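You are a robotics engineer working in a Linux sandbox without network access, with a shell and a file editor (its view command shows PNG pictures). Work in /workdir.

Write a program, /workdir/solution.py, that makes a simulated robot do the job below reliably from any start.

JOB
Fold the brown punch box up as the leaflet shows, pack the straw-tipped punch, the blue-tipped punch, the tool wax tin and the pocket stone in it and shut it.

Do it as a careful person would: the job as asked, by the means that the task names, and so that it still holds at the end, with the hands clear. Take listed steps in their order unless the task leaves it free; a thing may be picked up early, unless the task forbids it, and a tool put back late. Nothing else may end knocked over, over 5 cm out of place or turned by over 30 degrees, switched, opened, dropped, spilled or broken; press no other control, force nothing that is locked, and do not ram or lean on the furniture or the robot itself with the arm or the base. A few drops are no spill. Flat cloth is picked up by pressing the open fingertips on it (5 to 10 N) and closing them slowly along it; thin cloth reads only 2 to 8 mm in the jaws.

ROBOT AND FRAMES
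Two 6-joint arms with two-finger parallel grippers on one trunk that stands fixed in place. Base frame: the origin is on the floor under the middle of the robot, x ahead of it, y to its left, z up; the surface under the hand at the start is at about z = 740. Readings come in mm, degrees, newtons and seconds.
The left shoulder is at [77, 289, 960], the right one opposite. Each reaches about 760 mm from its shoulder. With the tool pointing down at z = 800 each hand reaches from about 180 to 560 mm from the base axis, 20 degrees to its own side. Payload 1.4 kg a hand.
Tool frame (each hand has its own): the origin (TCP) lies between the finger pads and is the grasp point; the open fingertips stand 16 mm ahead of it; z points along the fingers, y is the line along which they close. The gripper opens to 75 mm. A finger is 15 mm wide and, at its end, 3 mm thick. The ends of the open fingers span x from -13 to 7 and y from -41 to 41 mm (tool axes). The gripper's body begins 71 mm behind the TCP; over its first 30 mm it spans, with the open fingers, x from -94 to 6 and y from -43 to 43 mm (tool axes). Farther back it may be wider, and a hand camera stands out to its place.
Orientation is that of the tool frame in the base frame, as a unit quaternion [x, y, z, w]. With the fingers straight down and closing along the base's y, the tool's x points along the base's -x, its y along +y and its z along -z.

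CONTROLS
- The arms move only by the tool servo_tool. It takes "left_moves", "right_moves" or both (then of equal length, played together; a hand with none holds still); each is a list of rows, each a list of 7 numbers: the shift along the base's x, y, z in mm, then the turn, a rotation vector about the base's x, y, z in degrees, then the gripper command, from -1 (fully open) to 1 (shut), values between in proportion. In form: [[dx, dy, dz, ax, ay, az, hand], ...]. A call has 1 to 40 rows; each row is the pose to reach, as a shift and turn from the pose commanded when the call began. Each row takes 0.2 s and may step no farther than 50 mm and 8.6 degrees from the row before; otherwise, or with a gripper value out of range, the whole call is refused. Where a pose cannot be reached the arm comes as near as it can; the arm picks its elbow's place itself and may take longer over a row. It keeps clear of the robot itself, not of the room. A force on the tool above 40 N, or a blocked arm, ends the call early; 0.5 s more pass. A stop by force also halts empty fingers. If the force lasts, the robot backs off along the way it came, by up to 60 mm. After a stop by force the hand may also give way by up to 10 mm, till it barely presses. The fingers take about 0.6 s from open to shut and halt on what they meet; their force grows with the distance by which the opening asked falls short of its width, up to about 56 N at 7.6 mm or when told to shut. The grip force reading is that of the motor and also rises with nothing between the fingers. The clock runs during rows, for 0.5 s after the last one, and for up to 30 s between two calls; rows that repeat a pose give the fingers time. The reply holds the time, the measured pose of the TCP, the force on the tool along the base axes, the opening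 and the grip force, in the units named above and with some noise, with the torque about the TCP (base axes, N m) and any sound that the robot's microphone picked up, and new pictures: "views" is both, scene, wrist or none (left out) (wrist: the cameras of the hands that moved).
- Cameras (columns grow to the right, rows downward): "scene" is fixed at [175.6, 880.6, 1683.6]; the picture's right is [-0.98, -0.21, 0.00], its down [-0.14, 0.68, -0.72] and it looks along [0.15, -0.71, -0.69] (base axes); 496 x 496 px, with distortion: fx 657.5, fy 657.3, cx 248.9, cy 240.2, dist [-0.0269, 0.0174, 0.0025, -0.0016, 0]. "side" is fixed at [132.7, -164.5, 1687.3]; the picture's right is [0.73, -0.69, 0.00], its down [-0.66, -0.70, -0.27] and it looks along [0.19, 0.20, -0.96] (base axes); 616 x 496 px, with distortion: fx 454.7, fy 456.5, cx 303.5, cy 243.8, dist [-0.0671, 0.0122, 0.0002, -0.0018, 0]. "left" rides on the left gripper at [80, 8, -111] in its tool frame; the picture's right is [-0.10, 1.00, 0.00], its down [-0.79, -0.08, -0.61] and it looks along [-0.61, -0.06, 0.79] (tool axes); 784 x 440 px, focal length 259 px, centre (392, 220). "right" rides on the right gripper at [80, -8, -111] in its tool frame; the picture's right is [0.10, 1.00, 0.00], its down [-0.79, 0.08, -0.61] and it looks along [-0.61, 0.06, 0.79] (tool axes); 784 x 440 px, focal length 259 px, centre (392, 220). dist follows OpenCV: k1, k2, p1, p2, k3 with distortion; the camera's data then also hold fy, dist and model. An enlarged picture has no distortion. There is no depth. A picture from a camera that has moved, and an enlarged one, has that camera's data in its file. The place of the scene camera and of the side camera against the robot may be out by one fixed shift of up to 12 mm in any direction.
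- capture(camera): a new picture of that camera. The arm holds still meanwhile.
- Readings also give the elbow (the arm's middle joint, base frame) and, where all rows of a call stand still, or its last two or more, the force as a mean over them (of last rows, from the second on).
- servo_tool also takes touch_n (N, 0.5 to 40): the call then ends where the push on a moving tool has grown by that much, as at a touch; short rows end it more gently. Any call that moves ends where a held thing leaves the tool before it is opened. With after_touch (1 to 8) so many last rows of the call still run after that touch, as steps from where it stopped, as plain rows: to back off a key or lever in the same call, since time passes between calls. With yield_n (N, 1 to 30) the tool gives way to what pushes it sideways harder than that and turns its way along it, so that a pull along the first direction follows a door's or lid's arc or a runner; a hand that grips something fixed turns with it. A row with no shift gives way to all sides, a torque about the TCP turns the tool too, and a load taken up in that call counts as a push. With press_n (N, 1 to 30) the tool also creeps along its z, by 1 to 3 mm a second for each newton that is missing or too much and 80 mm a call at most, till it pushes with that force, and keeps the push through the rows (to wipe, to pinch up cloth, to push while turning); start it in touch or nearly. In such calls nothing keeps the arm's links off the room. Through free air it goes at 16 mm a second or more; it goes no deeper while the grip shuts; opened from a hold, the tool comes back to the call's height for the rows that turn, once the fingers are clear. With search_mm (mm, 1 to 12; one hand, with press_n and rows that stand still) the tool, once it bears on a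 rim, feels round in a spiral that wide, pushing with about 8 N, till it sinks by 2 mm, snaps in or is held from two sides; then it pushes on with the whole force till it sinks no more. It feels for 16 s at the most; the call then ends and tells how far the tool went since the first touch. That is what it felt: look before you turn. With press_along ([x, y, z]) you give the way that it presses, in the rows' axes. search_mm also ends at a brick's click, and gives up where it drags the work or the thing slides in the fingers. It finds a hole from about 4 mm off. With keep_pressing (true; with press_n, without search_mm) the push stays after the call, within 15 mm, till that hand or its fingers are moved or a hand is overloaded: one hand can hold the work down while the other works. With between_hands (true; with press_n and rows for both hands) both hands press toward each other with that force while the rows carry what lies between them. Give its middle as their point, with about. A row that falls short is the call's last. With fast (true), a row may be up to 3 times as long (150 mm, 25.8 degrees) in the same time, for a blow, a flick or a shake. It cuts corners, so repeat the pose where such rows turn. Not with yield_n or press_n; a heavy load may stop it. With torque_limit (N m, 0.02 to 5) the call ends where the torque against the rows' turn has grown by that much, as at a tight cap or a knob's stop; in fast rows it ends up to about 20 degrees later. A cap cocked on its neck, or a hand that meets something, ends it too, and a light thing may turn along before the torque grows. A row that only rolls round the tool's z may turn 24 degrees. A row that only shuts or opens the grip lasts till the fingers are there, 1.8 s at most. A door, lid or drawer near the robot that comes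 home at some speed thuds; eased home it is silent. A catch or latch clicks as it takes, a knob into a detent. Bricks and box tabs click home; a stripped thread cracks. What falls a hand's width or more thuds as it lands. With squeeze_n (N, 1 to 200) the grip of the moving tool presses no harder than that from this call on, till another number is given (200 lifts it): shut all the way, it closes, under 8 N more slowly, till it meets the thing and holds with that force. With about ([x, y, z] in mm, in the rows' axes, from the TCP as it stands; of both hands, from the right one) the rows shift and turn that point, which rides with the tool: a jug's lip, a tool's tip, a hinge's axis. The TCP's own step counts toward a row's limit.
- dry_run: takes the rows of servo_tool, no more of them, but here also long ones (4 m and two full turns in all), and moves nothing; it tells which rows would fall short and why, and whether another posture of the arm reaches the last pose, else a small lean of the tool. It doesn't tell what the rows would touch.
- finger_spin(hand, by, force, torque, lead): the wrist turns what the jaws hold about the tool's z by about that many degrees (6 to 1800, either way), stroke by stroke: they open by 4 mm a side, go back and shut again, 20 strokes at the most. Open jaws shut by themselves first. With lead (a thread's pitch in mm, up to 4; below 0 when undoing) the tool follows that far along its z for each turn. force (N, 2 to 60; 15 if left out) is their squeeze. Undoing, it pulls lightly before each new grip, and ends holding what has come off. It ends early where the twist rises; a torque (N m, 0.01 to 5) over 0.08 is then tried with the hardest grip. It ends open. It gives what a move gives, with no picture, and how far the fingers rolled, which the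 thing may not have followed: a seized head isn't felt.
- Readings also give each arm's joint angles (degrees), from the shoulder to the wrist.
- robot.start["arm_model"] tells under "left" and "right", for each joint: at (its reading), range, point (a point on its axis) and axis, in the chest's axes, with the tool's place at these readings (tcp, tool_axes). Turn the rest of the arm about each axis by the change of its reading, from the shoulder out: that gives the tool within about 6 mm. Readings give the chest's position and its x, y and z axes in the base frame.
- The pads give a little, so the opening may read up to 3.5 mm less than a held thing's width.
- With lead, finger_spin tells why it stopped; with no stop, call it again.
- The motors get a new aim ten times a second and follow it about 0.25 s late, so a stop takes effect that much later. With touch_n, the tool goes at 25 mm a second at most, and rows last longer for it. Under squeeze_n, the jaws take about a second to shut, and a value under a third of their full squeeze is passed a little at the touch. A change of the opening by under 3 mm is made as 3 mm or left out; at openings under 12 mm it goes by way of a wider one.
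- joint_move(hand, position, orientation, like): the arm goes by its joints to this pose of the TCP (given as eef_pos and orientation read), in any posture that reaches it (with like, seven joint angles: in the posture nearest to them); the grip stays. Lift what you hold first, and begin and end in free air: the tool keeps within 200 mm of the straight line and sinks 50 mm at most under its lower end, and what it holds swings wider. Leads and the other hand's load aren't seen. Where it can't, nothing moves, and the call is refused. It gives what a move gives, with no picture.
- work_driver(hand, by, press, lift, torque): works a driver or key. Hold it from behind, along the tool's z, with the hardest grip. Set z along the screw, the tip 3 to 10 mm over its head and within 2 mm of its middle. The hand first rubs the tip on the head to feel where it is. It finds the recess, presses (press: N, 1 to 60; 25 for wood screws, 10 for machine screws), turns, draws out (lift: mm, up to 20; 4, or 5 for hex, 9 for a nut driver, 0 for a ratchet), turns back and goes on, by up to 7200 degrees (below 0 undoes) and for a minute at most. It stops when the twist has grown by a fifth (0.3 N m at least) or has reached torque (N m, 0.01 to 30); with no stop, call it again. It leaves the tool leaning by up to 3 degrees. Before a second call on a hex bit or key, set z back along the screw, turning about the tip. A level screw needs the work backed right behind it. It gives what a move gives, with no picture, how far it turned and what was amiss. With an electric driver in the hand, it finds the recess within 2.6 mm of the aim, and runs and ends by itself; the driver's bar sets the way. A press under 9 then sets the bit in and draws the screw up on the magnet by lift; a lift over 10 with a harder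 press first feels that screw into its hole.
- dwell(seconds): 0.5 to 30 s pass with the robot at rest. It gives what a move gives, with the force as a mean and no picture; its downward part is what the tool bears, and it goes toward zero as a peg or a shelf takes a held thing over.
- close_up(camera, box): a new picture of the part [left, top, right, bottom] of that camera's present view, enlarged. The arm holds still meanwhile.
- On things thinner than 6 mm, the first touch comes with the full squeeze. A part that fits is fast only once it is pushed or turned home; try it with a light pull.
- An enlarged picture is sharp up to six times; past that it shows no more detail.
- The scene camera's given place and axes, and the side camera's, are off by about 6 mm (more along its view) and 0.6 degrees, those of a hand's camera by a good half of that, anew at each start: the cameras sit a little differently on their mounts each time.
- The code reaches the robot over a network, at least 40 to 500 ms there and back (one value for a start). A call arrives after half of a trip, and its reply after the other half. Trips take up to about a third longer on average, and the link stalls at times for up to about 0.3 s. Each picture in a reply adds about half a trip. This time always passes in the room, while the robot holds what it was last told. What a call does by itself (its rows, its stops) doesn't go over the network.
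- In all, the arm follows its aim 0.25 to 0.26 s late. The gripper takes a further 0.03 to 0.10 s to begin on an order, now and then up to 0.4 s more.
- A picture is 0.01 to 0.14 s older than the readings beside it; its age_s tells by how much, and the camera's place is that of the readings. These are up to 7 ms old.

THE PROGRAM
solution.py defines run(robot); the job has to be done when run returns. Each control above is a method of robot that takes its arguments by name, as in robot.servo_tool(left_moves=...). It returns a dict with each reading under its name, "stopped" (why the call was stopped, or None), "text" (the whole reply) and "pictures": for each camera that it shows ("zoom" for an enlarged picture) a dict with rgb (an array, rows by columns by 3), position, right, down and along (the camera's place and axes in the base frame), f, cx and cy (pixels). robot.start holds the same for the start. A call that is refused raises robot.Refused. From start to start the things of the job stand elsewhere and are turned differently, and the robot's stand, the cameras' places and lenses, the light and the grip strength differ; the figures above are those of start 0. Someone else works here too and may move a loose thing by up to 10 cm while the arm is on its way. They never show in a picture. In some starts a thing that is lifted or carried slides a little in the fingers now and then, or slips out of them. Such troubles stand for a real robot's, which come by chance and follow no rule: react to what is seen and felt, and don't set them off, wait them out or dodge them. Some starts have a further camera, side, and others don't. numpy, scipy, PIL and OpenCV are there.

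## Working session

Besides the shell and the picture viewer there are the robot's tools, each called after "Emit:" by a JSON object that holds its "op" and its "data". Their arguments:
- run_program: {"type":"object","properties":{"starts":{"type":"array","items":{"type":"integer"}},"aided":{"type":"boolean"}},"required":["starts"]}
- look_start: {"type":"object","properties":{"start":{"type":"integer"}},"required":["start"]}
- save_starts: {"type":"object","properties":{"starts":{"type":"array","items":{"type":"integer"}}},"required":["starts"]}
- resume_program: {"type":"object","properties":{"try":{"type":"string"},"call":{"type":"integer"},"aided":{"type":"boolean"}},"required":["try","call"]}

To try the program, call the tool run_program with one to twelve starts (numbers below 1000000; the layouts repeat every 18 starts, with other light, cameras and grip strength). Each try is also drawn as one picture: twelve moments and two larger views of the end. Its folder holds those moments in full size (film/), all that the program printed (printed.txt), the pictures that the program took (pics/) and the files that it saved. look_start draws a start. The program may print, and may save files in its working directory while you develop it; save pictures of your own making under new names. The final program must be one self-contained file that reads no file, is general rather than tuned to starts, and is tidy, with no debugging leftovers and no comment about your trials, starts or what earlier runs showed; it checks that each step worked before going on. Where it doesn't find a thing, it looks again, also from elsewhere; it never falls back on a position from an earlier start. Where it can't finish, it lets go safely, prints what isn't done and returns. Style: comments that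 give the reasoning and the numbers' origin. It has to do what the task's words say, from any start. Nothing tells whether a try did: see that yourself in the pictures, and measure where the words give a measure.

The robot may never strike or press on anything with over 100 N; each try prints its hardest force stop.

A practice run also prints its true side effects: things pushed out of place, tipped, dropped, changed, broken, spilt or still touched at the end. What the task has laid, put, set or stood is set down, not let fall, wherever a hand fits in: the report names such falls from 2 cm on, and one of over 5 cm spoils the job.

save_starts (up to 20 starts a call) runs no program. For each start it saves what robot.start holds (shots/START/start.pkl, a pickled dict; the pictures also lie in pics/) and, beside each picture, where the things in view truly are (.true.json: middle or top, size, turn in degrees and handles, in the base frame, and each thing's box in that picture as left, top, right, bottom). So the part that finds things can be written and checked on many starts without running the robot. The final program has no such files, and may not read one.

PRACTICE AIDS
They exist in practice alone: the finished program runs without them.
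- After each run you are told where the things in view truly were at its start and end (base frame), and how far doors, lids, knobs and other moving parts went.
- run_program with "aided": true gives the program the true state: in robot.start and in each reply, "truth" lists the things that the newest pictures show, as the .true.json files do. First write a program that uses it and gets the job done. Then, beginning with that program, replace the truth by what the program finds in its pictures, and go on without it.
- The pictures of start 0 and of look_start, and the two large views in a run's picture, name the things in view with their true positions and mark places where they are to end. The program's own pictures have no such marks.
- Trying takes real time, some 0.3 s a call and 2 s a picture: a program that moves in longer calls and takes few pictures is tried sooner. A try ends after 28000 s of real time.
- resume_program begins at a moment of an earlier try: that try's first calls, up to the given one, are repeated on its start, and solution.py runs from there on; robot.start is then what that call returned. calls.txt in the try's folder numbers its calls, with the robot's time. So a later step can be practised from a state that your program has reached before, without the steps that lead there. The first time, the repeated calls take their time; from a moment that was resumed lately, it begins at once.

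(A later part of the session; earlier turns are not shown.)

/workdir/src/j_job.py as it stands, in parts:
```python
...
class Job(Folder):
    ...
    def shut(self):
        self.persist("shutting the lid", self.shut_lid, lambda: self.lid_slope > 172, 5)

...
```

View /tmp/packed.png

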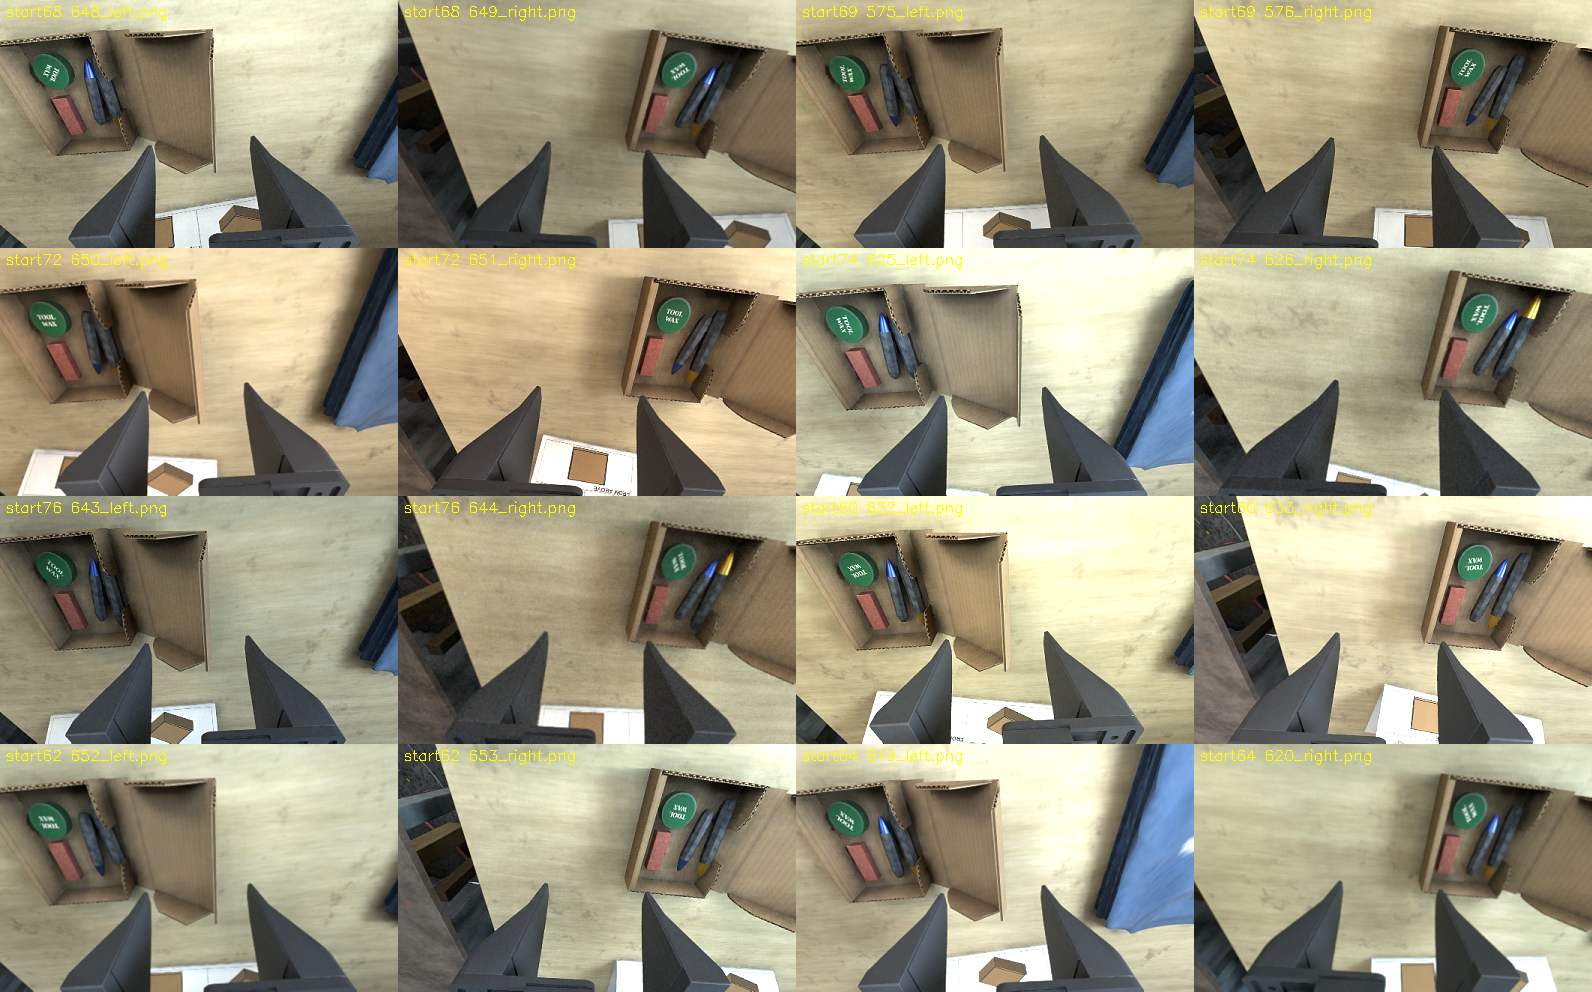

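```bash
cd /workdir && python3 - <<'EOF'
import glob,cv2,numpy as np,os
ims=[]
for s in range(66,78):
    r=f'108_start{s}'
    f=sorted(glob.glob(f'runs/{r}/pics/*_right.png'))[-1]
    im=cv2.imread(f)[0:260,330:690]
    im=np.clip(im.astype(float)*1.4,0,255).astype(np.uint8)
    cv2.putText(im,r[4:],(5,16),0,0.5,(0,0,255),1)
    ims.append(im)
cv2.imwrite('/tmp/shut.png',np.vstack([np.hstack(ims[i:i+4]) for i in range(0,12,4)]))
EOF
head -5 runs/108_start73/calls.txt; for s in $(seq 66 77); do echo "$s: $(grep -ci 'stop\|left the tool\|slip' runs/108_start$s/calls.txt)"; done; grep -i 'stop\|left the tool\|slip' runs/108_start73/calls.txt | head
```

```text
1 0.5 s capture
2 0.6 s capture
3 0.8 s capture
4 1.0 s capture
5 18.6 s servo_tool
66: 0
67: 0
68: 0
69: 0
70: 0
71: 0
72: 0
73: 0
74: 0
75: 0
76: 0
77: 0
```

View /tmp/shut.png

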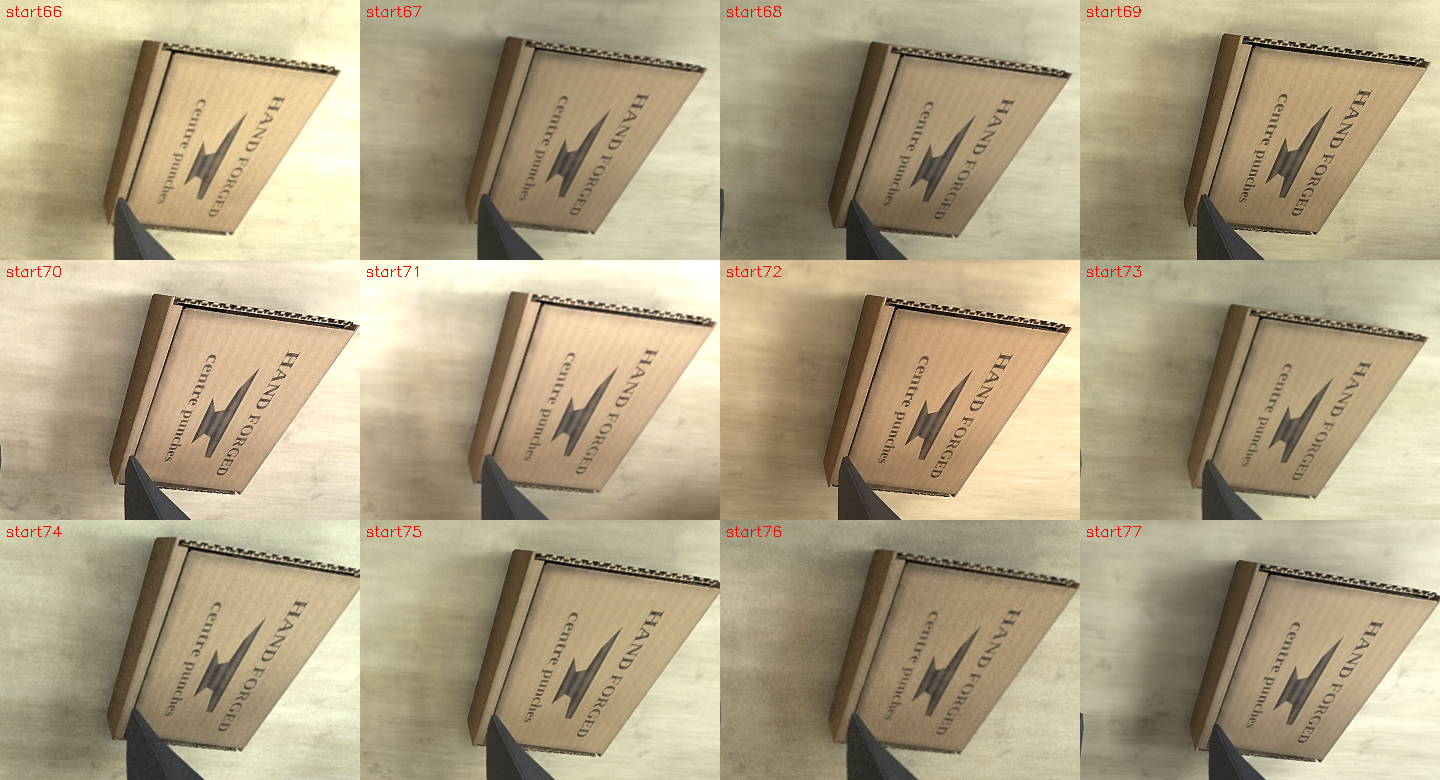

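```bash
cd /workdir && cat src/g_bench.py
```

```text
from f_things import *
# ----------------------------------------------------------------------------------------------
# The bench: looking, and the holds that every fold needs.
# ----------------------------------------------------------------------------------------------
# Places of the box (x, y, yaw). Each is where the hands can lean as that step needs without
# meeting the robot's chest (x under 170) or the leaflet (x over 600).
FOR_SIDES = (330, 0, 0)
FOR_FRONT = (385, -50, 90)
TRAY_ROUTE = [FOR_SIDES, (330, -40, 20), (355, -50, 50), FOR_FRONT]
FOR_BACK = (385, -110, 90)
FOR_WING = {"left": (458, -108, 102), "right": (420, -60, 114)}
FOR_FLAP = (400, -125, 105)
FOR_PACKING = (380, -50, 30)

# Calibration poses of the left hand (x, y, z, yaw, lean), mirrored for the right. They spread
# over the work area and work every joint. The right hand goes through them in another order.
CALIBRATION_POSES = [(330, 130, 110, 0, 0), (420, 20, 90, 0, 35), (340, 220, 70, 0, 50), (400, 30, 110, -70, 15),
                     (360, 230, 110, 55, 10), (330, -10, 120, -30, 10), (450, 230, 80, -20, 10),
                     (380, 130, 70, 0, 52), (300, 140, 70, -50, 25), (450, -30, 80, -40, 30), (400, 250, 130, 0, 30)]
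RIGHT_ORDER = [0, 2, 1, 4, 3, 6, 5, 7, 8, 10, 9]
# From where each hand looks when the usual view does not do: shifts in x, outward and up.
OUTLOOKS = [(0, 0, 0), (70, 60, 30), (-50, 100, 60), (110, -40, 30)]


class Unfinished(Exception):
    """A step has failed for good."""


class Bench:
    def __init__(self, robot):
        self.rig = Rig(robot)
        self.arms = self.rig.arms
        self.things = things_to_pack()
        self.box = Box(vec(400, 0))
        self.unsure = {}
        self.held = set()
        self.off_table = None
        self.squared = False

    def angle(self, name):
        return self.box.angles[name]

    @property
    def locked(self):
        """Each of the two tabs clicks as it takes."""
        return self.rig.clicks >= 2

    @property
    def clearance(self):
        return max(70, max(outline[:, 2].max() for outline in self.box.outlines()) + 35)

    def over(self, hand, tip, axes, opening=0):
        self.rig.travel({hand: Aim(tip, axes, opening)}, self.clearance)

    def watch_aim(self, hand, outlook=OUTLOOKS[0]):
        """Beside and above the box. The hand camera sees from 90 mm behind the tips to 130 ahead."""
        x, outward, up = outlook
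        middle = self.box.spot(25, 0)
        tip = vec(np.clip(middle[0] + x, 330, 455), np.clip(middle[1], -70, 70), max(120, self.clearance) + up)
        return Aim(tip + OWN_SIDE[hand] * (150 + outward), attitude(), FULL_OPENING)

    def stand_by(self, hand, outward=90):
        self.rig.travel({hand: self.watch_aim(hand, (0, outward, 0))}, self.clearance)

    def outlooks(self):
        """Pairs of hand pictures, each from a new place."""
        for outlook in OUTLOOKS:
            try:
                self.rig.travel({hand: self.watch_aim(hand, outlook) for hand in HANDS}, self.clearance)
            except Trouble:
                self.free_hands()
            yield [self.rig.view(hand) for hand in HANDS]

    def measure(self, views, reach=0, least_share=0.5):
        """Updates the box from these pictures; false if they do not show it near where it was."""
        if self.locked:
            self.box = self.box.bent(LOCKED)
            self.unsure = {name: span for name, span in self.unsure.items() if name not in LOCKED}
        box = locate_box(views, self.box, self.unsure, reach)
        count, share = agreement(views, box)
        if count < 35 * len(views) or share < least_share:
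            return False
        # One picture leaves some doubt about the creases, which the next pair of them settles.
        self.box, self.unsure = box, self.unsure if len(views) == 1 else {}
        return True

    def look(self):
        """A true fit bears out two thirds of the edges or more; less will do only if no outlook gives that."""
        for least_share, views in zip((0.65, 0.62, 0.56, 0.5), self.outlooks()):
            if any(self.measure(views, reach, least_share) for reach in (0, 130)):
                return
        raise Unfinished("the box cannot be made out")

    def glance(self, hand):
        """The last look before a touch: someone may have moved the box while the hand was on its way."""
        before = self.box
        if not self.measure([self.rig.view(hand)]) or not self.is_at(before.place, 1.3):
            self.box = before
            raise Trouble("the box is not where it was")

    def expect(self, name, angle, low, high):
        """Notes that a crease is about to be worked: where it should come to rest, and where it might."""
        self.box = self.box.bent({name: angle})
        self.unsure[name] = (low, high)

    def persist(self, what, act, done, tries=4):
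        """Does a step until a look shows it done."""
        for attempt in range(tries):
            if done():
                return
            try:
                act(attempt)
            except Trouble as trouble:
                print(f"{what}: {trouble}; trying again")
                self.free_hands()
            self.look()
        if not done():
            raise Unfinished(what)

    def free_hands(self):
        """Takes off all force, lets go and draws each hand back the way its fingers point."""
        for hand in sorted(HANDS, key=lambda h: -self.arms[h].tip[2]):
            arm = self.arms[hand]
            for _ in range(2):
                try:
                    self.rig.go(hand, Aim(*arm.pose, force=ZERO), pace=15)
                    if hand in self.held:
                        self.rig.jaws(hand, min(FULL_OPENING, arm.opening + 20))
                        self.held.remove(hand)
                    tip, R = arm.pose
                    if tip[2] < self.clearance:
                        self.rig.go(hand, Aim(tip - 50 * R[:, 2] + 10 * UP), pace=15)
                    break
                except Trouble:
                    continue

    # ------------------------------------------------------------------------------------------
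    # Calibration
    def find_blank(self):
        """The flat blank, anywhere on the table, in whichever camera shows it best. Turned end for
        end it still bears out three quarters of its edges, so both ways round are compared."""
        first, found = [self.rig.view(name) for name in self.rig.table_colours], []
        for least_share, views in zip((0.85, 0.8, 0.75, 0.7, 0.65), chain([first], self.outlooks())):
            for view in views:
                rough = search_box(view, Box(vec(400, 0)), NAMES, 200, 10, np.arange(0, 360, 6))
                for yaw in (rough.yaw, rough.yaw + 180):
                    box = search_box(view, Box(rough.centre, yaw), NAMES, 12, 4, np.arange(-6, 7, 2))
                    box = fit_box([view], box, (5, 2), (20, 8), {})[0]
                    count, share = agreement([view], box)
                    found.append((share * (count > 60), box))
            share, box = max(found, key=lambda pair: pair[0])
            if share > least_share:
                return box
        raise Unfinished("the flat box cannot be found")

    def calibrate(self):
        for attempt in range(3):
            self.box = self.find_blank()
            shift, sightings = (at_height(self.box.centre, 0) - vec(380, 0)) / 2, []
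            for numbers in zip(range(len(RIGHT_ORDER)), RIGHT_ORDER):
                goals = {}
                for hand, number in zip(HANDS, numbers):
                    (x, y, z, yaw, lean), side = CALIBRATION_POSES[number], OWN_SIDE[hand]
                    tip = np.maximum(vec(x, y * side[1], z) + shift, vec(310, -np.inf))
                    goals[hand] = [Aim(tip, attitude(yaw * side[1], lean, side), FULL_OPENING)]
                try:
                    self.rig.move(goals, hold=2)
                except Trouble:
                    continue
                for hand in HANDS:
                    sightings.append(Sighting(self.arms[hand], self.rig.view(hand)))
                    known = sum(s.good and s.arm.hand == hand for s in sightings)
                    sightings[-1].measure(self.box, 72 if known < 2 else 18)
                self.box = fit_arms(self.arms, sightings, self.box)[0]
            for sighting in sightings:
                sighting.measure(self.box, 0)
            self.box, agreeing = fit_arms(self.arms, sightings, self.box)
            for arm in self.arms.values():
                arm.anchor()
            # A blank that was moved meanwhile leaves many pictures in disagreement.
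            if all(sum(s.arm.hand == hand for s in agreeing) >= 8 - attempt for hand in HANDS):
                return [s.view for s in agreeing]
        raise Unfinished("the hands cannot be calibrated on the flat box")

    # ------------------------------------------------------------------------------------------
    # Holds
    def along_panel(self, hand, place, direction, middle=0):
        """The hand's yaw that lays the fingers' flat on an upright panel that points that way.
        Of the two that do, it is the one nearest the wrist's middle after turning by `middle`."""
        azimuth = self.arms[hand].azimuth(place)
        return azimuth + wrap(direction + middle - azimuth, 180) - middle, azimuth

    def pin(self, hand, u, v, lean, force, pitch=0):
        """Holds the card down with the shut fingertips. The wrist leans to the hand's own side,
        and by `pitch` toward the robot, which lifts the gripper's rail over upright walls."""
        self.over(hand, self.box.spot(u, v, 62), turn(-Y * pitch) @ facing(OWN_SIDE[hand], lean))
        self.glance(hand)
        self.rig.go(hand, Aim(self.box.spot(u, v, 12)), Aim(self.box.spot(u, v, 2.5)), Aim(force=-force * UP), pace=12)

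    def unpin(self, hand):
        """A loaded wrist gives; leaning on as the load comes off keeps the tips from dragging."""
        tip, R = self.arms[hand].pose
        leaned = turn(unit(np.cross(R[:, 2], UP)) * 7) @ R
        self.rig.go(hand, Aim(tip, leaned, force=-6 * UP), Aim(tip + 3 * UP, force=ZERO), Aim(tip - 85 * R[:, 2]), pace=15)

    def pinch(self, hand, place, axes, opening=36, squeeze=40):
        """Takes an upright wall between the fingers. `place` gives the point from the latest box."""
        self.over(hand, place() - 55 * axes[:, 2], axes, opening)
        self.glance(hand)
        self.rig.go(hand, Aim(place() - 40 * axes[:, 2]), Aim(place()), pace=12)
        self.held.add(hand)
        if not 0.3 < self.rig.jaws(hand, 0, squeeze) < 14:
            raise Trouble("the fingers did not close on the card")

    def let_go(self, hand, opening=28):
        arm = self.arms[hand]
        self.rig.go(hand, Aim(force=ZERO))
        self.rig.jaws(hand, opening)
        self.held.discard(hand)
        self.rig.go(hand, Aim(arm.aim.tip - 65 * arm.aim.axes[:, 2]), pace=20)

    def slide(self, hand, *places):
        """Slides the box that the hand holds over the table through these places."""
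        arm, start = self.arms[hand], self.box
        path, last = [Aim(force=ZERO)], start.place
        for place in places:
            change = np.r_[place[:2] - last[:2], wrap(place[2] - last[2])]
            for x, y, yaw in np.linspace(last, last + change, int(abs(change[2]) / 12) + 2)[1:]:
                R = turn(UP * (yaw - start.yaw))
                path.append(Aim(vec(x, y, CARD / 2) + R @ (arm.aim.tip - start.centre), R @ arm.aim.axes))
            last = last + change
        self.box = start.placed(*last)
        self.rig.go(hand, *path, pace=14, hold=2)

    def is_at(self, place, slack=1.0):
        return (abs(wrap(self.box.place - place)) < slack * vec(12, 12, 4)).all()
```

```bash
cd /workdir && cat src/f_things.py src/h_carry.py
```

```text
from e_cal import *
# ----------------------------------------------------------------------------------------------
# The things to pack, in the order of the job. Each is found by a colour of its own (the whole
# thing, or a punch's 25 mm tip) and checked against its outline, with table or card around it.
# ----------------------------------------------------------------------------------------------
class Thing:
    def __init__(self, name, size, colour, berth, tipped=False):
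        self.name, self.colour, self.tipped = name, colour, tipped
        self.length, self.width, self.height = size
        self.berth = berth
        self.centre, self.yaw = ZERO, 0.0
        self.packed = False

    @property
    def round(self):
        return self.length == self.width

    def outline(self, margin=0.0, count=24):
        """Points around the thing at half its height, about its middle; a punch points along x."""
        ring = np.array([bearing(a) for a in np.arange(count) * 360 / count])
        if not self.round:
            ring /= abs(ring).max(1, keepdims=True)
        return ring * vec(self.length / 2 + margin, self.width / 2 + margin)

    def footprint(self, margin=0.0):
        return self.centre + self.outline(margin) @ turn(UP * self.yaw).T

    def pattern(self):
        """(colour, points where it should show) for each part of the thing and its surroundings."""
        inside = np.vstack([self.outline(-3), self.outline(-3) * 0.6])
        if not self.tipped:
            return [(self.colour, inside), ("wood", self.outline(12))]
        tip = np.array([(self.length / 2 - back, y, 0) for back in (8, 12, 16) for y in (-1.5, 1.5)])
        return [(self.colour, tip), ("steel", inside[inside[:, 0] < self.length / 2 - 30]), ("wood", self.outline(12))]


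def things_to_pack():
    """Sizes as measured in the pictures. The berths (u, v) leave room for a finger at each side."""
    return [Thing("straw-tipped punch", (116, 19, 19), "straw", (38, 0), tipped=True),
            Thing("blue-tipped punch", (95, 17, 17), "blue", (14, 0), tipped=True),
            Thing("tool wax tin", (45, 45, 18), "green", (-23, 38)),
            Thing("pocket stone", (60, 22, 16), "red", (-28, -24))]


def colour_map(view, colour):
    red, warm = view.red, view.warm
    mask = {
        "straw": lambda: (warm > 0.3) & (warm > 2.2 * red) & (view.shade > -1.2),
        "blue": lambda: warm < -0.62,
        "green": lambda: (red < -0.25) & (red - warm < 0.12),
        "red": lambda: (red > 0.24) & (warm < 1.4 * red) & (view.shade > -1.5),
        "steel": lambda: (warm < -0.17) & (warm > -0.62),
        "wood": lambda: (abs(warm - 0.08) < 0.28) & (abs(red - 0.05) < 0.15) & (view.shade > -1.3),
    }[colour]().astype(np.uint8)
    # The white lettering on the tin counts as the tin.
    return cv2.morphologyEx(mask, cv2.MORPH_CLOSE, disc(4 if colour == "green" else 1)).astype(np.float32)


def spot_thing(view, thing, floor=0.0):
    """The thing's best place in a view: (merit, centre, yaw). The merit is the match, from 0 to 1,
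    less what is asked of it. A look-alike lacks the outline and matches by under 0.6; the nearer
    to the thing's last known place, the less will do."""
    height = floor + thing.height / 2
    plane = np.dstack([*np.meshgrid(np.arange(130, 790, 2.0), np.arange(-560, 520, 2.0)), np.full((540, 330), height)])
    pattern = [(colour_map(view, colour), points) for colour, points in thing.pattern()]
    patches = (lookup(pattern[0][0], view.project(plane)) > 0.5).astype(np.uint8)
    _, _, stats, middles = cv2.connectedComponentsWithStats(patches)
    area = 200 if thing.tipped else thing.length * thing.width
    anchor = pattern[0][1].mean(0)
    guesses = [(plane[0, 0] + vec(*middle * 2) - turn(UP * yaw) @ anchor, yaw, 0)
               for size, middle in zip(stats[1:, 4] * 4, middles[1:]) if 0.2 * area < size < 4 * area
               for yaw in ((0,) if thing.round else range(0, 360, 5))]
    # A punch that lies as expected need not show its tip, which its own shank may hide.
    guesses += [(at_height(thing.centre, height), thing.yaw + swing, 0.55 * thing.tipped) for swing in (-8, -4, 0, 4, 8)]
    shifts = np.array([(x, y, 0) for x in range(-6, 7, 3) for y in range(-6, 7, 3)])
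    best = (0.0, None, 0.0)
    for guess, yaw, granted in guesses:
        centres, R = guess + shifts, turn(UP * yaw)
        own, *rest = (lookup(image, view.project(centres[:, None] + points @ R.T)).mean(1) for image, points in pattern)
        merits = np.maximum(own, granted) * np.prod(rest, 0)
        merits -= np.interp(np.linalg.norm(guess - thing.centre), [20, 40, 120, 200], [0.3, 0.45, 0.5, 0.68])
        if merits.max() > best[0]:
            best = (merits.max(), centres[merits.argmax()], yaw)
    if best[1] is None:
        return best

    # The silhouette's middle and long axis give the exact place.
    merit, centre, yaw = best
    solid = np.max([image for image, _ in pattern[:-1]], 0)
    grid = np.array([(x, y, 0.0) for x in np.arange(-thing.length / 2 - 8, thing.length / 2 + 8.1)
                     for y in np.arange(-thing.width / 2 - 8, thing.width / 2 + 8.1)])
    for _ in range(2):
        R = turn(UP * yaw)
        points = grid[lookup(solid, view.project(centre + grid @ R.T)) > 0.5]
        middle = points.mean(0)
        axis = np.linalg.eigh(np.cov(points[:, :2].T))[1][:, 1]
        if thing.tipped:
            middle[0] = np.percentile(points[:, 0], [0.5, 99.7]).mean()
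        centre, yaw = centre + R @ middle, yaw + (0 if thing.round else wrap(heading(axis), 180))
    return merit, centre, yaw


from g_bench import *
# ----------------------------------------------------------------------------------------------
# Carrying the things, and dragging the flat blank.
# ----------------------------------------------------------------------------------------------
# Corners of the hand camera, the gripper's rail and its motor, in the tool frame.
HAND_CORNERS = np.array([(x, y, z) for x, width, z in ((100, 25, -105), (100, 25, -135), (6, 43, -71), (-99, 43, -56),
                                                       (-75, 30, -170), (-15, 30, -170)) for y in (-width, width)])
CHEST_FRONT = 182          # the robot's chest overhangs the table up to x = 170
GRIP_HEIGHT = 3            # fingertips over the surface when they hold a thing
TABLE_GRID = np.dstack([*np.mgrid[150:720:5, -520:460:5], np.zeros((114, 196))])
# Where the hands come down flat beside the box (x from, to; y from, to): at both sides, and at
# the front and the lid.
HAND_LANES = [(305, 445, -280, 280), (360, 497, -370, 315)]
# Pairs of opposite points (u, v) on the flat blank's cut edges: at its sides, and at its ends.
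CLAMPS = np.array([((u, 120), (u, -120)) for u in (0, -40, 40, -75, 75)] + [((264, v), (-159, v)) for v in (0, -20, 20, -40, 40)])


def cells(points):
    return np.round((points[..., :2] - TABLE_GRID[0, 0, :2]) / 5).astype(np.int32)


def widened(mask, margin):
    return cv2.dilate(mask.astype(np.uint8), disc(round(margin / 5))) > 0


def covered(outlines, margin):
    """The cells of the table grid within `margin` of these outlines."""
    mask = np.zeros(TABLE_GRID.shape[:2], np.uint8)
    for outline in outlines:
        cv2.fillPoly(mask, [cells(outline)[:, ::-1].copy()], 1)
    return widened(mask, margin)


def touches(mask, points):
    row, column = np.moveaxis(np.clip(cells(points), 0, np.array(mask.shape) - 1), -1, 0)
    return mask[row, column].any(-1)


class Carrier(Bench):
    def sight(self, thing, views, floor=0.0):
        """Updates the thing's place from the view that shows it best, if any does."""
        merit, centre, yaw = max((spot_thing(view, thing, floor) for view in views), key=lambda found: found[0])
        if merit > 0:
            thing.centre, thing.yaw = centre, yaw
        return merit > 0

    def find(self, thing):
        for views in self.outlooks():
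            if self.sight(thing, views) or self.sight(thing, [self.rig.view(name) for name in self.rig.fixed_cameras]):
                return
        raise Unfinished(f"the {thing.name} cannot be found")

    def survey(self, views):
        """Places the things, and notes where the pictures show something else than table."""
        for thing in self.things:
            if not self.sight(thing, views):
                self.find(thing)
        wood = [lookup(colour_map(view, "wood"), view.project(TABLE_GRID), np.nan) for view in views]
        bare = np.nansum(wood, 0) > np.maximum(1.5, 0.3 * np.isfinite(wood).sum(0))
        self.off_table = ~(bare | covered([thing.footprint() for thing in self.things], 20))

    def drag_route(self):
        """Places of the blank on its way to FOR_SIDES, at most 75 degrees apart. A lid that points
        at the robot is swung round by the left, where it has to go later anyway."""
        start = np.r_[self.box.centre[:2], wrap(self.box.yaw - 75) + 75]
        stops = [start] + [stop for stop in ((410, -50, 117), (352, -50, 57)) if stop[2] < start[2] - 15] + [FOR_SIDES]
        legs = [np.linspace(a, b, int(abs(b[2] - a[2]) / 75) + 2)[1:] for a, b in zip(stops, stops[1:])]
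        return np.vstack([start, *legs])

    def in_use(self):
        """The cells that the box or a low hand will pass over."""
        route = np.vstack([self.drag_route(), TRAY_ROUTE])
        outlines = [outline for a, b in zip(route, route[1:]) for place in np.linspace(a, b, 6)
                    for outline in Box().placed(*place).outlines()]
        outlines += [Box().placed(*place).outlines()[0] for place in (FOR_BACK, *FOR_WING.values(), FOR_FLAP, FOR_PACKING)]
        lanes = [np.array([(x0, y0), (x0, y1), (x1, y1), (x1, y0)]) for x0, x1, y0, y1 in HAND_LANES]
        return covered(outlines, 15) | covered(lanes, 0)

    def parking_places(self, thing, hand):
        """Free places (centre, yaw) out of the way, near by and within easy reach."""
        taken = widened(self.in_use(), 5) | covered([other.footprint() for other in self.things if other is not thing], 25)
        places = []
        for margin, yaw in product((20, 10), (0,) if thing.round else (0, 90)):
            barred = taken | widened(self.off_table, margin)
            centres = TABLE_GRID[(TABLE_GRID[..., 0] > 270) & (TABLE_GRID @ OWN_SIDE[hand] > 100) & ~barred]
            centres = centres[~touches(barred, centres[:, None] + thing.outline() @ turn(UP * yaw).T)]
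            if len(centres):
                stretch = np.linalg.norm((centres - self.arms[hand].real.points[0])[:, :2], axis=1)
                cost = np.linalg.norm(centres - thing.centre, axis=1) + 5 * np.maximum(0, abs(stretch - 365) - 90) - 15 * margin
                places.append((cost.min(), centres[cost.argmin()], None if thing.round else yaw))
        return [place[1:] for place in sorted(places, key=lambda place: place[0])]

    def strain(self, hand, tip, axes):
        """By how many degrees the arm has to lean the hand off `axes` to get there; infinite where
        it cannot, or where the hand would meet the chest."""
        arm = self.arms[hand]
        seed = arm.rough_posture(tip, heading(axes[:, 1]) - 90)
        q = arm.posture(tip, axes, seed) if abs(seed[5]) < 108 else None
        if q is None:
            return np.inf
        tcp, R = arm.real.at(q)[:2]
        corners = tcp + HAND_CORNERS @ R.T
        if corners[:, 0].min() < CHEST_FRONT or corners[:, 2].min() < 22:
            return np.inf
        return np.linalg.norm(turn_of(R @ axes.T))

    def choose_grasp(self, thing, hand, places):
        """The hand's axes at the thing and at the place to put it, and that place. The hand may
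        pitch about its closing line; leaning any other way sets one finger down before the other."""
        others = covered([other.footprint() for other in self.things if other is not thing and not other.packed], 0)
        best, tip = (np.inf,), at_height(thing.centre, GRIP_HEIGHT)
        for yaw in range(0, 360, 30) if thing.round else (thing.yaw, thing.yaw + 180):
            fingers = tip + np.array([(x, y * (thing.width / 2 + 14), 0) for x in (-8, 15) for y in (-1, 1)]) @ turn(UP * yaw).T
            for lean, toward in [(pitch, bearing(yaw)) for pitch in (0, -12, 12, -24, 24, -35)] + [(15, X), (28, X)]:
                axes = attitude(yaw, lean, toward)
                cost = 0.3 * abs(lean) + 2 * np.degrees(abs(axes[2, 1])) + 30 * touches(others, fingers)
                cost += 2 * self.strain(hand, tip, axes) if cost < best[0] else np.inf
                for rank, (centre, lie) in enumerate(places):
                    for end_yaw in (yaw,) if lie is None else (lie, lie + 180):
                        end = turn(UP * (end_yaw - yaw)) @ axes
                        if cost < best[0]:
                            total = cost + 3 * rank + 0.03 * abs(wrap(end_yaw - yaw))
                            total += self.strain(hand, centre + GRIP_HEIGHT * UP, end)
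                            best = min(best, (total, axes, end, centre), key=lambda option: option[0])
        if best[0] == np.inf:
            raise Trouble(f"the {hand} hand has no way to take the {thing.name}")
        return best[1:]

    def pick(self, thing, hand, places):
        """Grips the thing, and returns the hand's axes for putting it down, and where. It looks
        twice on the way down, and begins again if the thing has been moved."""
        def stays():
            centre, yaw = thing.centre, thing.yaw
            if not self.sight(thing, [self.rig.view(hand)]):
                raise Trouble(f"the {thing.name} is not where it was")
            return np.linalg.norm(thing.centre - centre) < 15 and abs(wrap(thing.yaw - yaw, 180)) < 10

        for _ in range(4):
            axes, end, place = self.choose_grasp(thing, hand, places)
            self.over(hand, at_height(thing.centre, 70), axes, FULL_OPENING)
            yaw = thing.yaw
            if stays():
                centre, axes = thing.centre, turn(UP * wrap(thing.yaw - yaw, 180)) @ axes
                self.rig.go(hand, Aim(at_height(centre, 28), axes, thing.width + 24), pace=20)
                self.rig.settle(hand)
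                if stays():
                    self.rig.go(hand, Aim(at_height((centre + thing.centre) / 2, GRIP_HEIGHT)), pace=12)
                    self.held.add(hand)
                    self.rig.jaws(hand, 0, 30, rows=6)
                    return end, place
        raise Trouble(f"the {thing.name} does not stay where it is seen")

    def holds(self, thing, hand):
        """The pads give, so a held thing reads about 1.5 mm thinner than it is."""
        return abs(self.arms[hand].opening - thing.width + 1.5) < 5

    def set_down(self, thing, hand, place):
        self.rig.go(hand, Aim(place + 12 * UP), pace=15)
        self.rig.go(hand, Aim(place + (GRIP_HEIGHT - 1) * UP), pace=6, hold=2)
        self.let_go(hand, thing.width + 9)
        thing.centre = place + thing.height / 2 * UP

    def carry(self, thing, hand, places, via=(), wall=0):
        """Carries the thing by way of the points `via`, and from the last one on over a `wall`.
        It goes as low as what it crosses allows, so that one that slips hardly falls."""
        def bring(*path, pace=25):
            self.rig.go(hand, *path, pace=pace)
            if not self.holds(thing, hand):
                raise Trouble(f"the {thing.name} is not between the fingers")
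            thing.centre = at_height(arm.tip, thing.height / 2)
            passed.extend(path)

        arm, passed = self.arms[hand], []
        axes, place = self.pick(thing, hand, places)
        stops, first_axes = np.array([thing.centre, *(via or [place])]), arm.aim.axes
        swept = covered([stops[i:i + 2] for i in range(len(stops) - 1)], thing.length / 2 + 10)
        stops[:, 2] = 52 if (swept & self.off_table).any() else 30
        height = max(stops[0, 2], wall + 16)
        if np.linalg.norm(thing.centre - place) < 140:
            stops[:, 2] = height
        path = [Aim(stop, first_axes) for stop in stops[:-1]]
        if np.linalg.norm(turn_of(axes @ first_axes.T)) > 110:
            middle = stops[-2:].mean(0)
            path.append(Aim(middle, attitude(arm.azimuth(middle))))
        try:
            bring(path[0], pace=15)
            bring(*path[1:], Aim(stops[-1], axes))
            bring(Aim(at_height(stops[-1], height), axes), Aim(at_height(place, height), axes))
            self.rig.settle(hand)
            if wall:
                self.glance(hand)
        except Trouble:
            # What is still held goes back the way it came.
            if self.holds(thing, hand):
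                self.rig.go(hand, *passed[::-1], path[0], pace=25)
                self.set_down(thing, hand, at_height(stops[0], 0))
            raise
        thing.yaw += heading(axes[:, 1]) - heading(first_axes[:, 1])
        self.set_down(thing, hand, place)

    def clear_bench(self):
        """Sets aside whatever lies where the box or a hand has to go."""
        parked = []
        for _ in range(4 * len(self.things)):
            used = self.in_use()
            in_the_way = [thing for thing in self.things if thing not in parked and touches(used, thing.footprint())]
            if not in_the_way:
                return
            # The farthest first, since it may lie where a nearer one is to go.
            thing = max(in_the_way, key=lambda t: t.centre[0])
            hand = "left" if thing.centre[1] > 0 else "right"
            try:
                self.stand_by(OTHER[hand])
                self.carry(thing, hand, self.parking_places(thing, hand))
                place = thing.centre
                if not self.sight(thing, [self.rig.view(hand)]):
                    self.find(thing)
                parked += [thing] * int(np.linalg.norm(thing.centre - place) < 15)
            except Trouble as trouble:
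                print(f"clearing the bench: {trouble}; trying again")
                self.free_hands()
                self.find(thing)
        raise Unfinished("clearing the bench")

    def clamp_aims(self, clamp, leg, place, gap=3, z=0, press=3.5, squeeze=4):
        """Each fingertip `gap` outside its edge of the blank, when that is at `place` on this leg."""
        box, halfway, aims = self.box.placed(*place), self.box.placed(*np.mean(leg, 0)), {}
        for hand, point, across in zip(HANDS, clamp, clamp - clamp[::-1]):
            out = bearing(box.yaw + heading(across))
            yaw, azimuth = self.along_panel(hand, halfway.spot(*point), halfway.yaw + heading(across) - 90)
            yaw = np.clip(yaw + box.yaw - halfway.yaw, azimuth - 90, azimuth + 90)
            aims[hand] = Aim(box.spot(*point, z) + gap * out, attitude(yaw), 0, -press * UP - squeeze * out)
        return aims

    def choose_clamp(self):
        """The edges to hold, and how far along the route they will do. Upright hands work best
        from x = 290 to 510, and with the left one well to the left."""
        start, goal = self.drag_route()[:2]
        options = []
        for clamp, share in product([*CLAMPS, *CLAMPS[:, ::-1]], (1, 0.6, 0.3)):
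            leg, faults = (start, start + (goal - start) * share), [50 * (1 - share)]
            for aims in (self.clamp_aims(clamp, leg, place) for place in leg):
                faults += [100 - (aims["left"].tip - aims["right"].tip)[1]]
                faults += [abs(aim.tip[0] - 400) - 110 for aim in aims.values()]
                faults += [2 * self.strain(hand, aim.tip, aim.axes) for hand, aim in aims.items()]
            options.append((np.linalg.norm(np.maximum(faults, 0)), clamp, leg[1]))
        return min(options, key=lambda option: option[0])[1:]

    def drag(self):
        """Two fingertips on the table clamp the flat blank by opposite edges and slide it one leg
        of its way. Pressing on top would not do: card grips the table about as well as a finger."""
        def through(*stages):
            aims = [self.clamp_aims(clamp, (start, goal), *stage) for stage in stages]
            self.rig.move({hand: [both[hand] for both in aims] for hand in HANDS}, pace=9, hold=2)

        clamp, goal = self.choose_clamp()
        start = self.drag_route()[0]
        self.rig.travel(self.clamp_aims(clamp, (start, goal), start, 11, 45, 0, 0), self.clearance)
        self.glance("right")
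        start, asked = self.drag_route()[0], goal
        through((start, 11, 10, 0, 0), (start, 11, 0, 0, 0), (start, 11, 0, 3.5, 0))
        through((start, 3, 0, 3.5, 0), (start, 3, 0, 3.5, 2), *[(place,) for place in np.linspace(start, goal, 6)])
        # The table's friction holds the fingertips back, so they aim past the goal by what is
        # missing, but not so far that they would wedge.
        most = vec(20, 20, 8)
        for _ in range(4):
            left, right = (arm.tip for arm in self.arms.values())
            yaw = heading(left - right) - heading(clamp[0] - clamp[1])
            self.box = Box((left + right) / 2 - turn(UP * yaw) @ vec(*clamp.mean(0)), yaw)
            if self.is_at(goal, 0.5):
                break
            asked = np.clip(asked + 0.7 * wrap(goal - self.box.place), goal - most, goal + most)
            through((asked,))
        self.rig.move({hand: [Aim(arm.tip + 2 * UP, force=ZERO), Aim(arm.tip + 30 * UP)]
                       for hand, arm in self.arms.items()}, pace=10)
```

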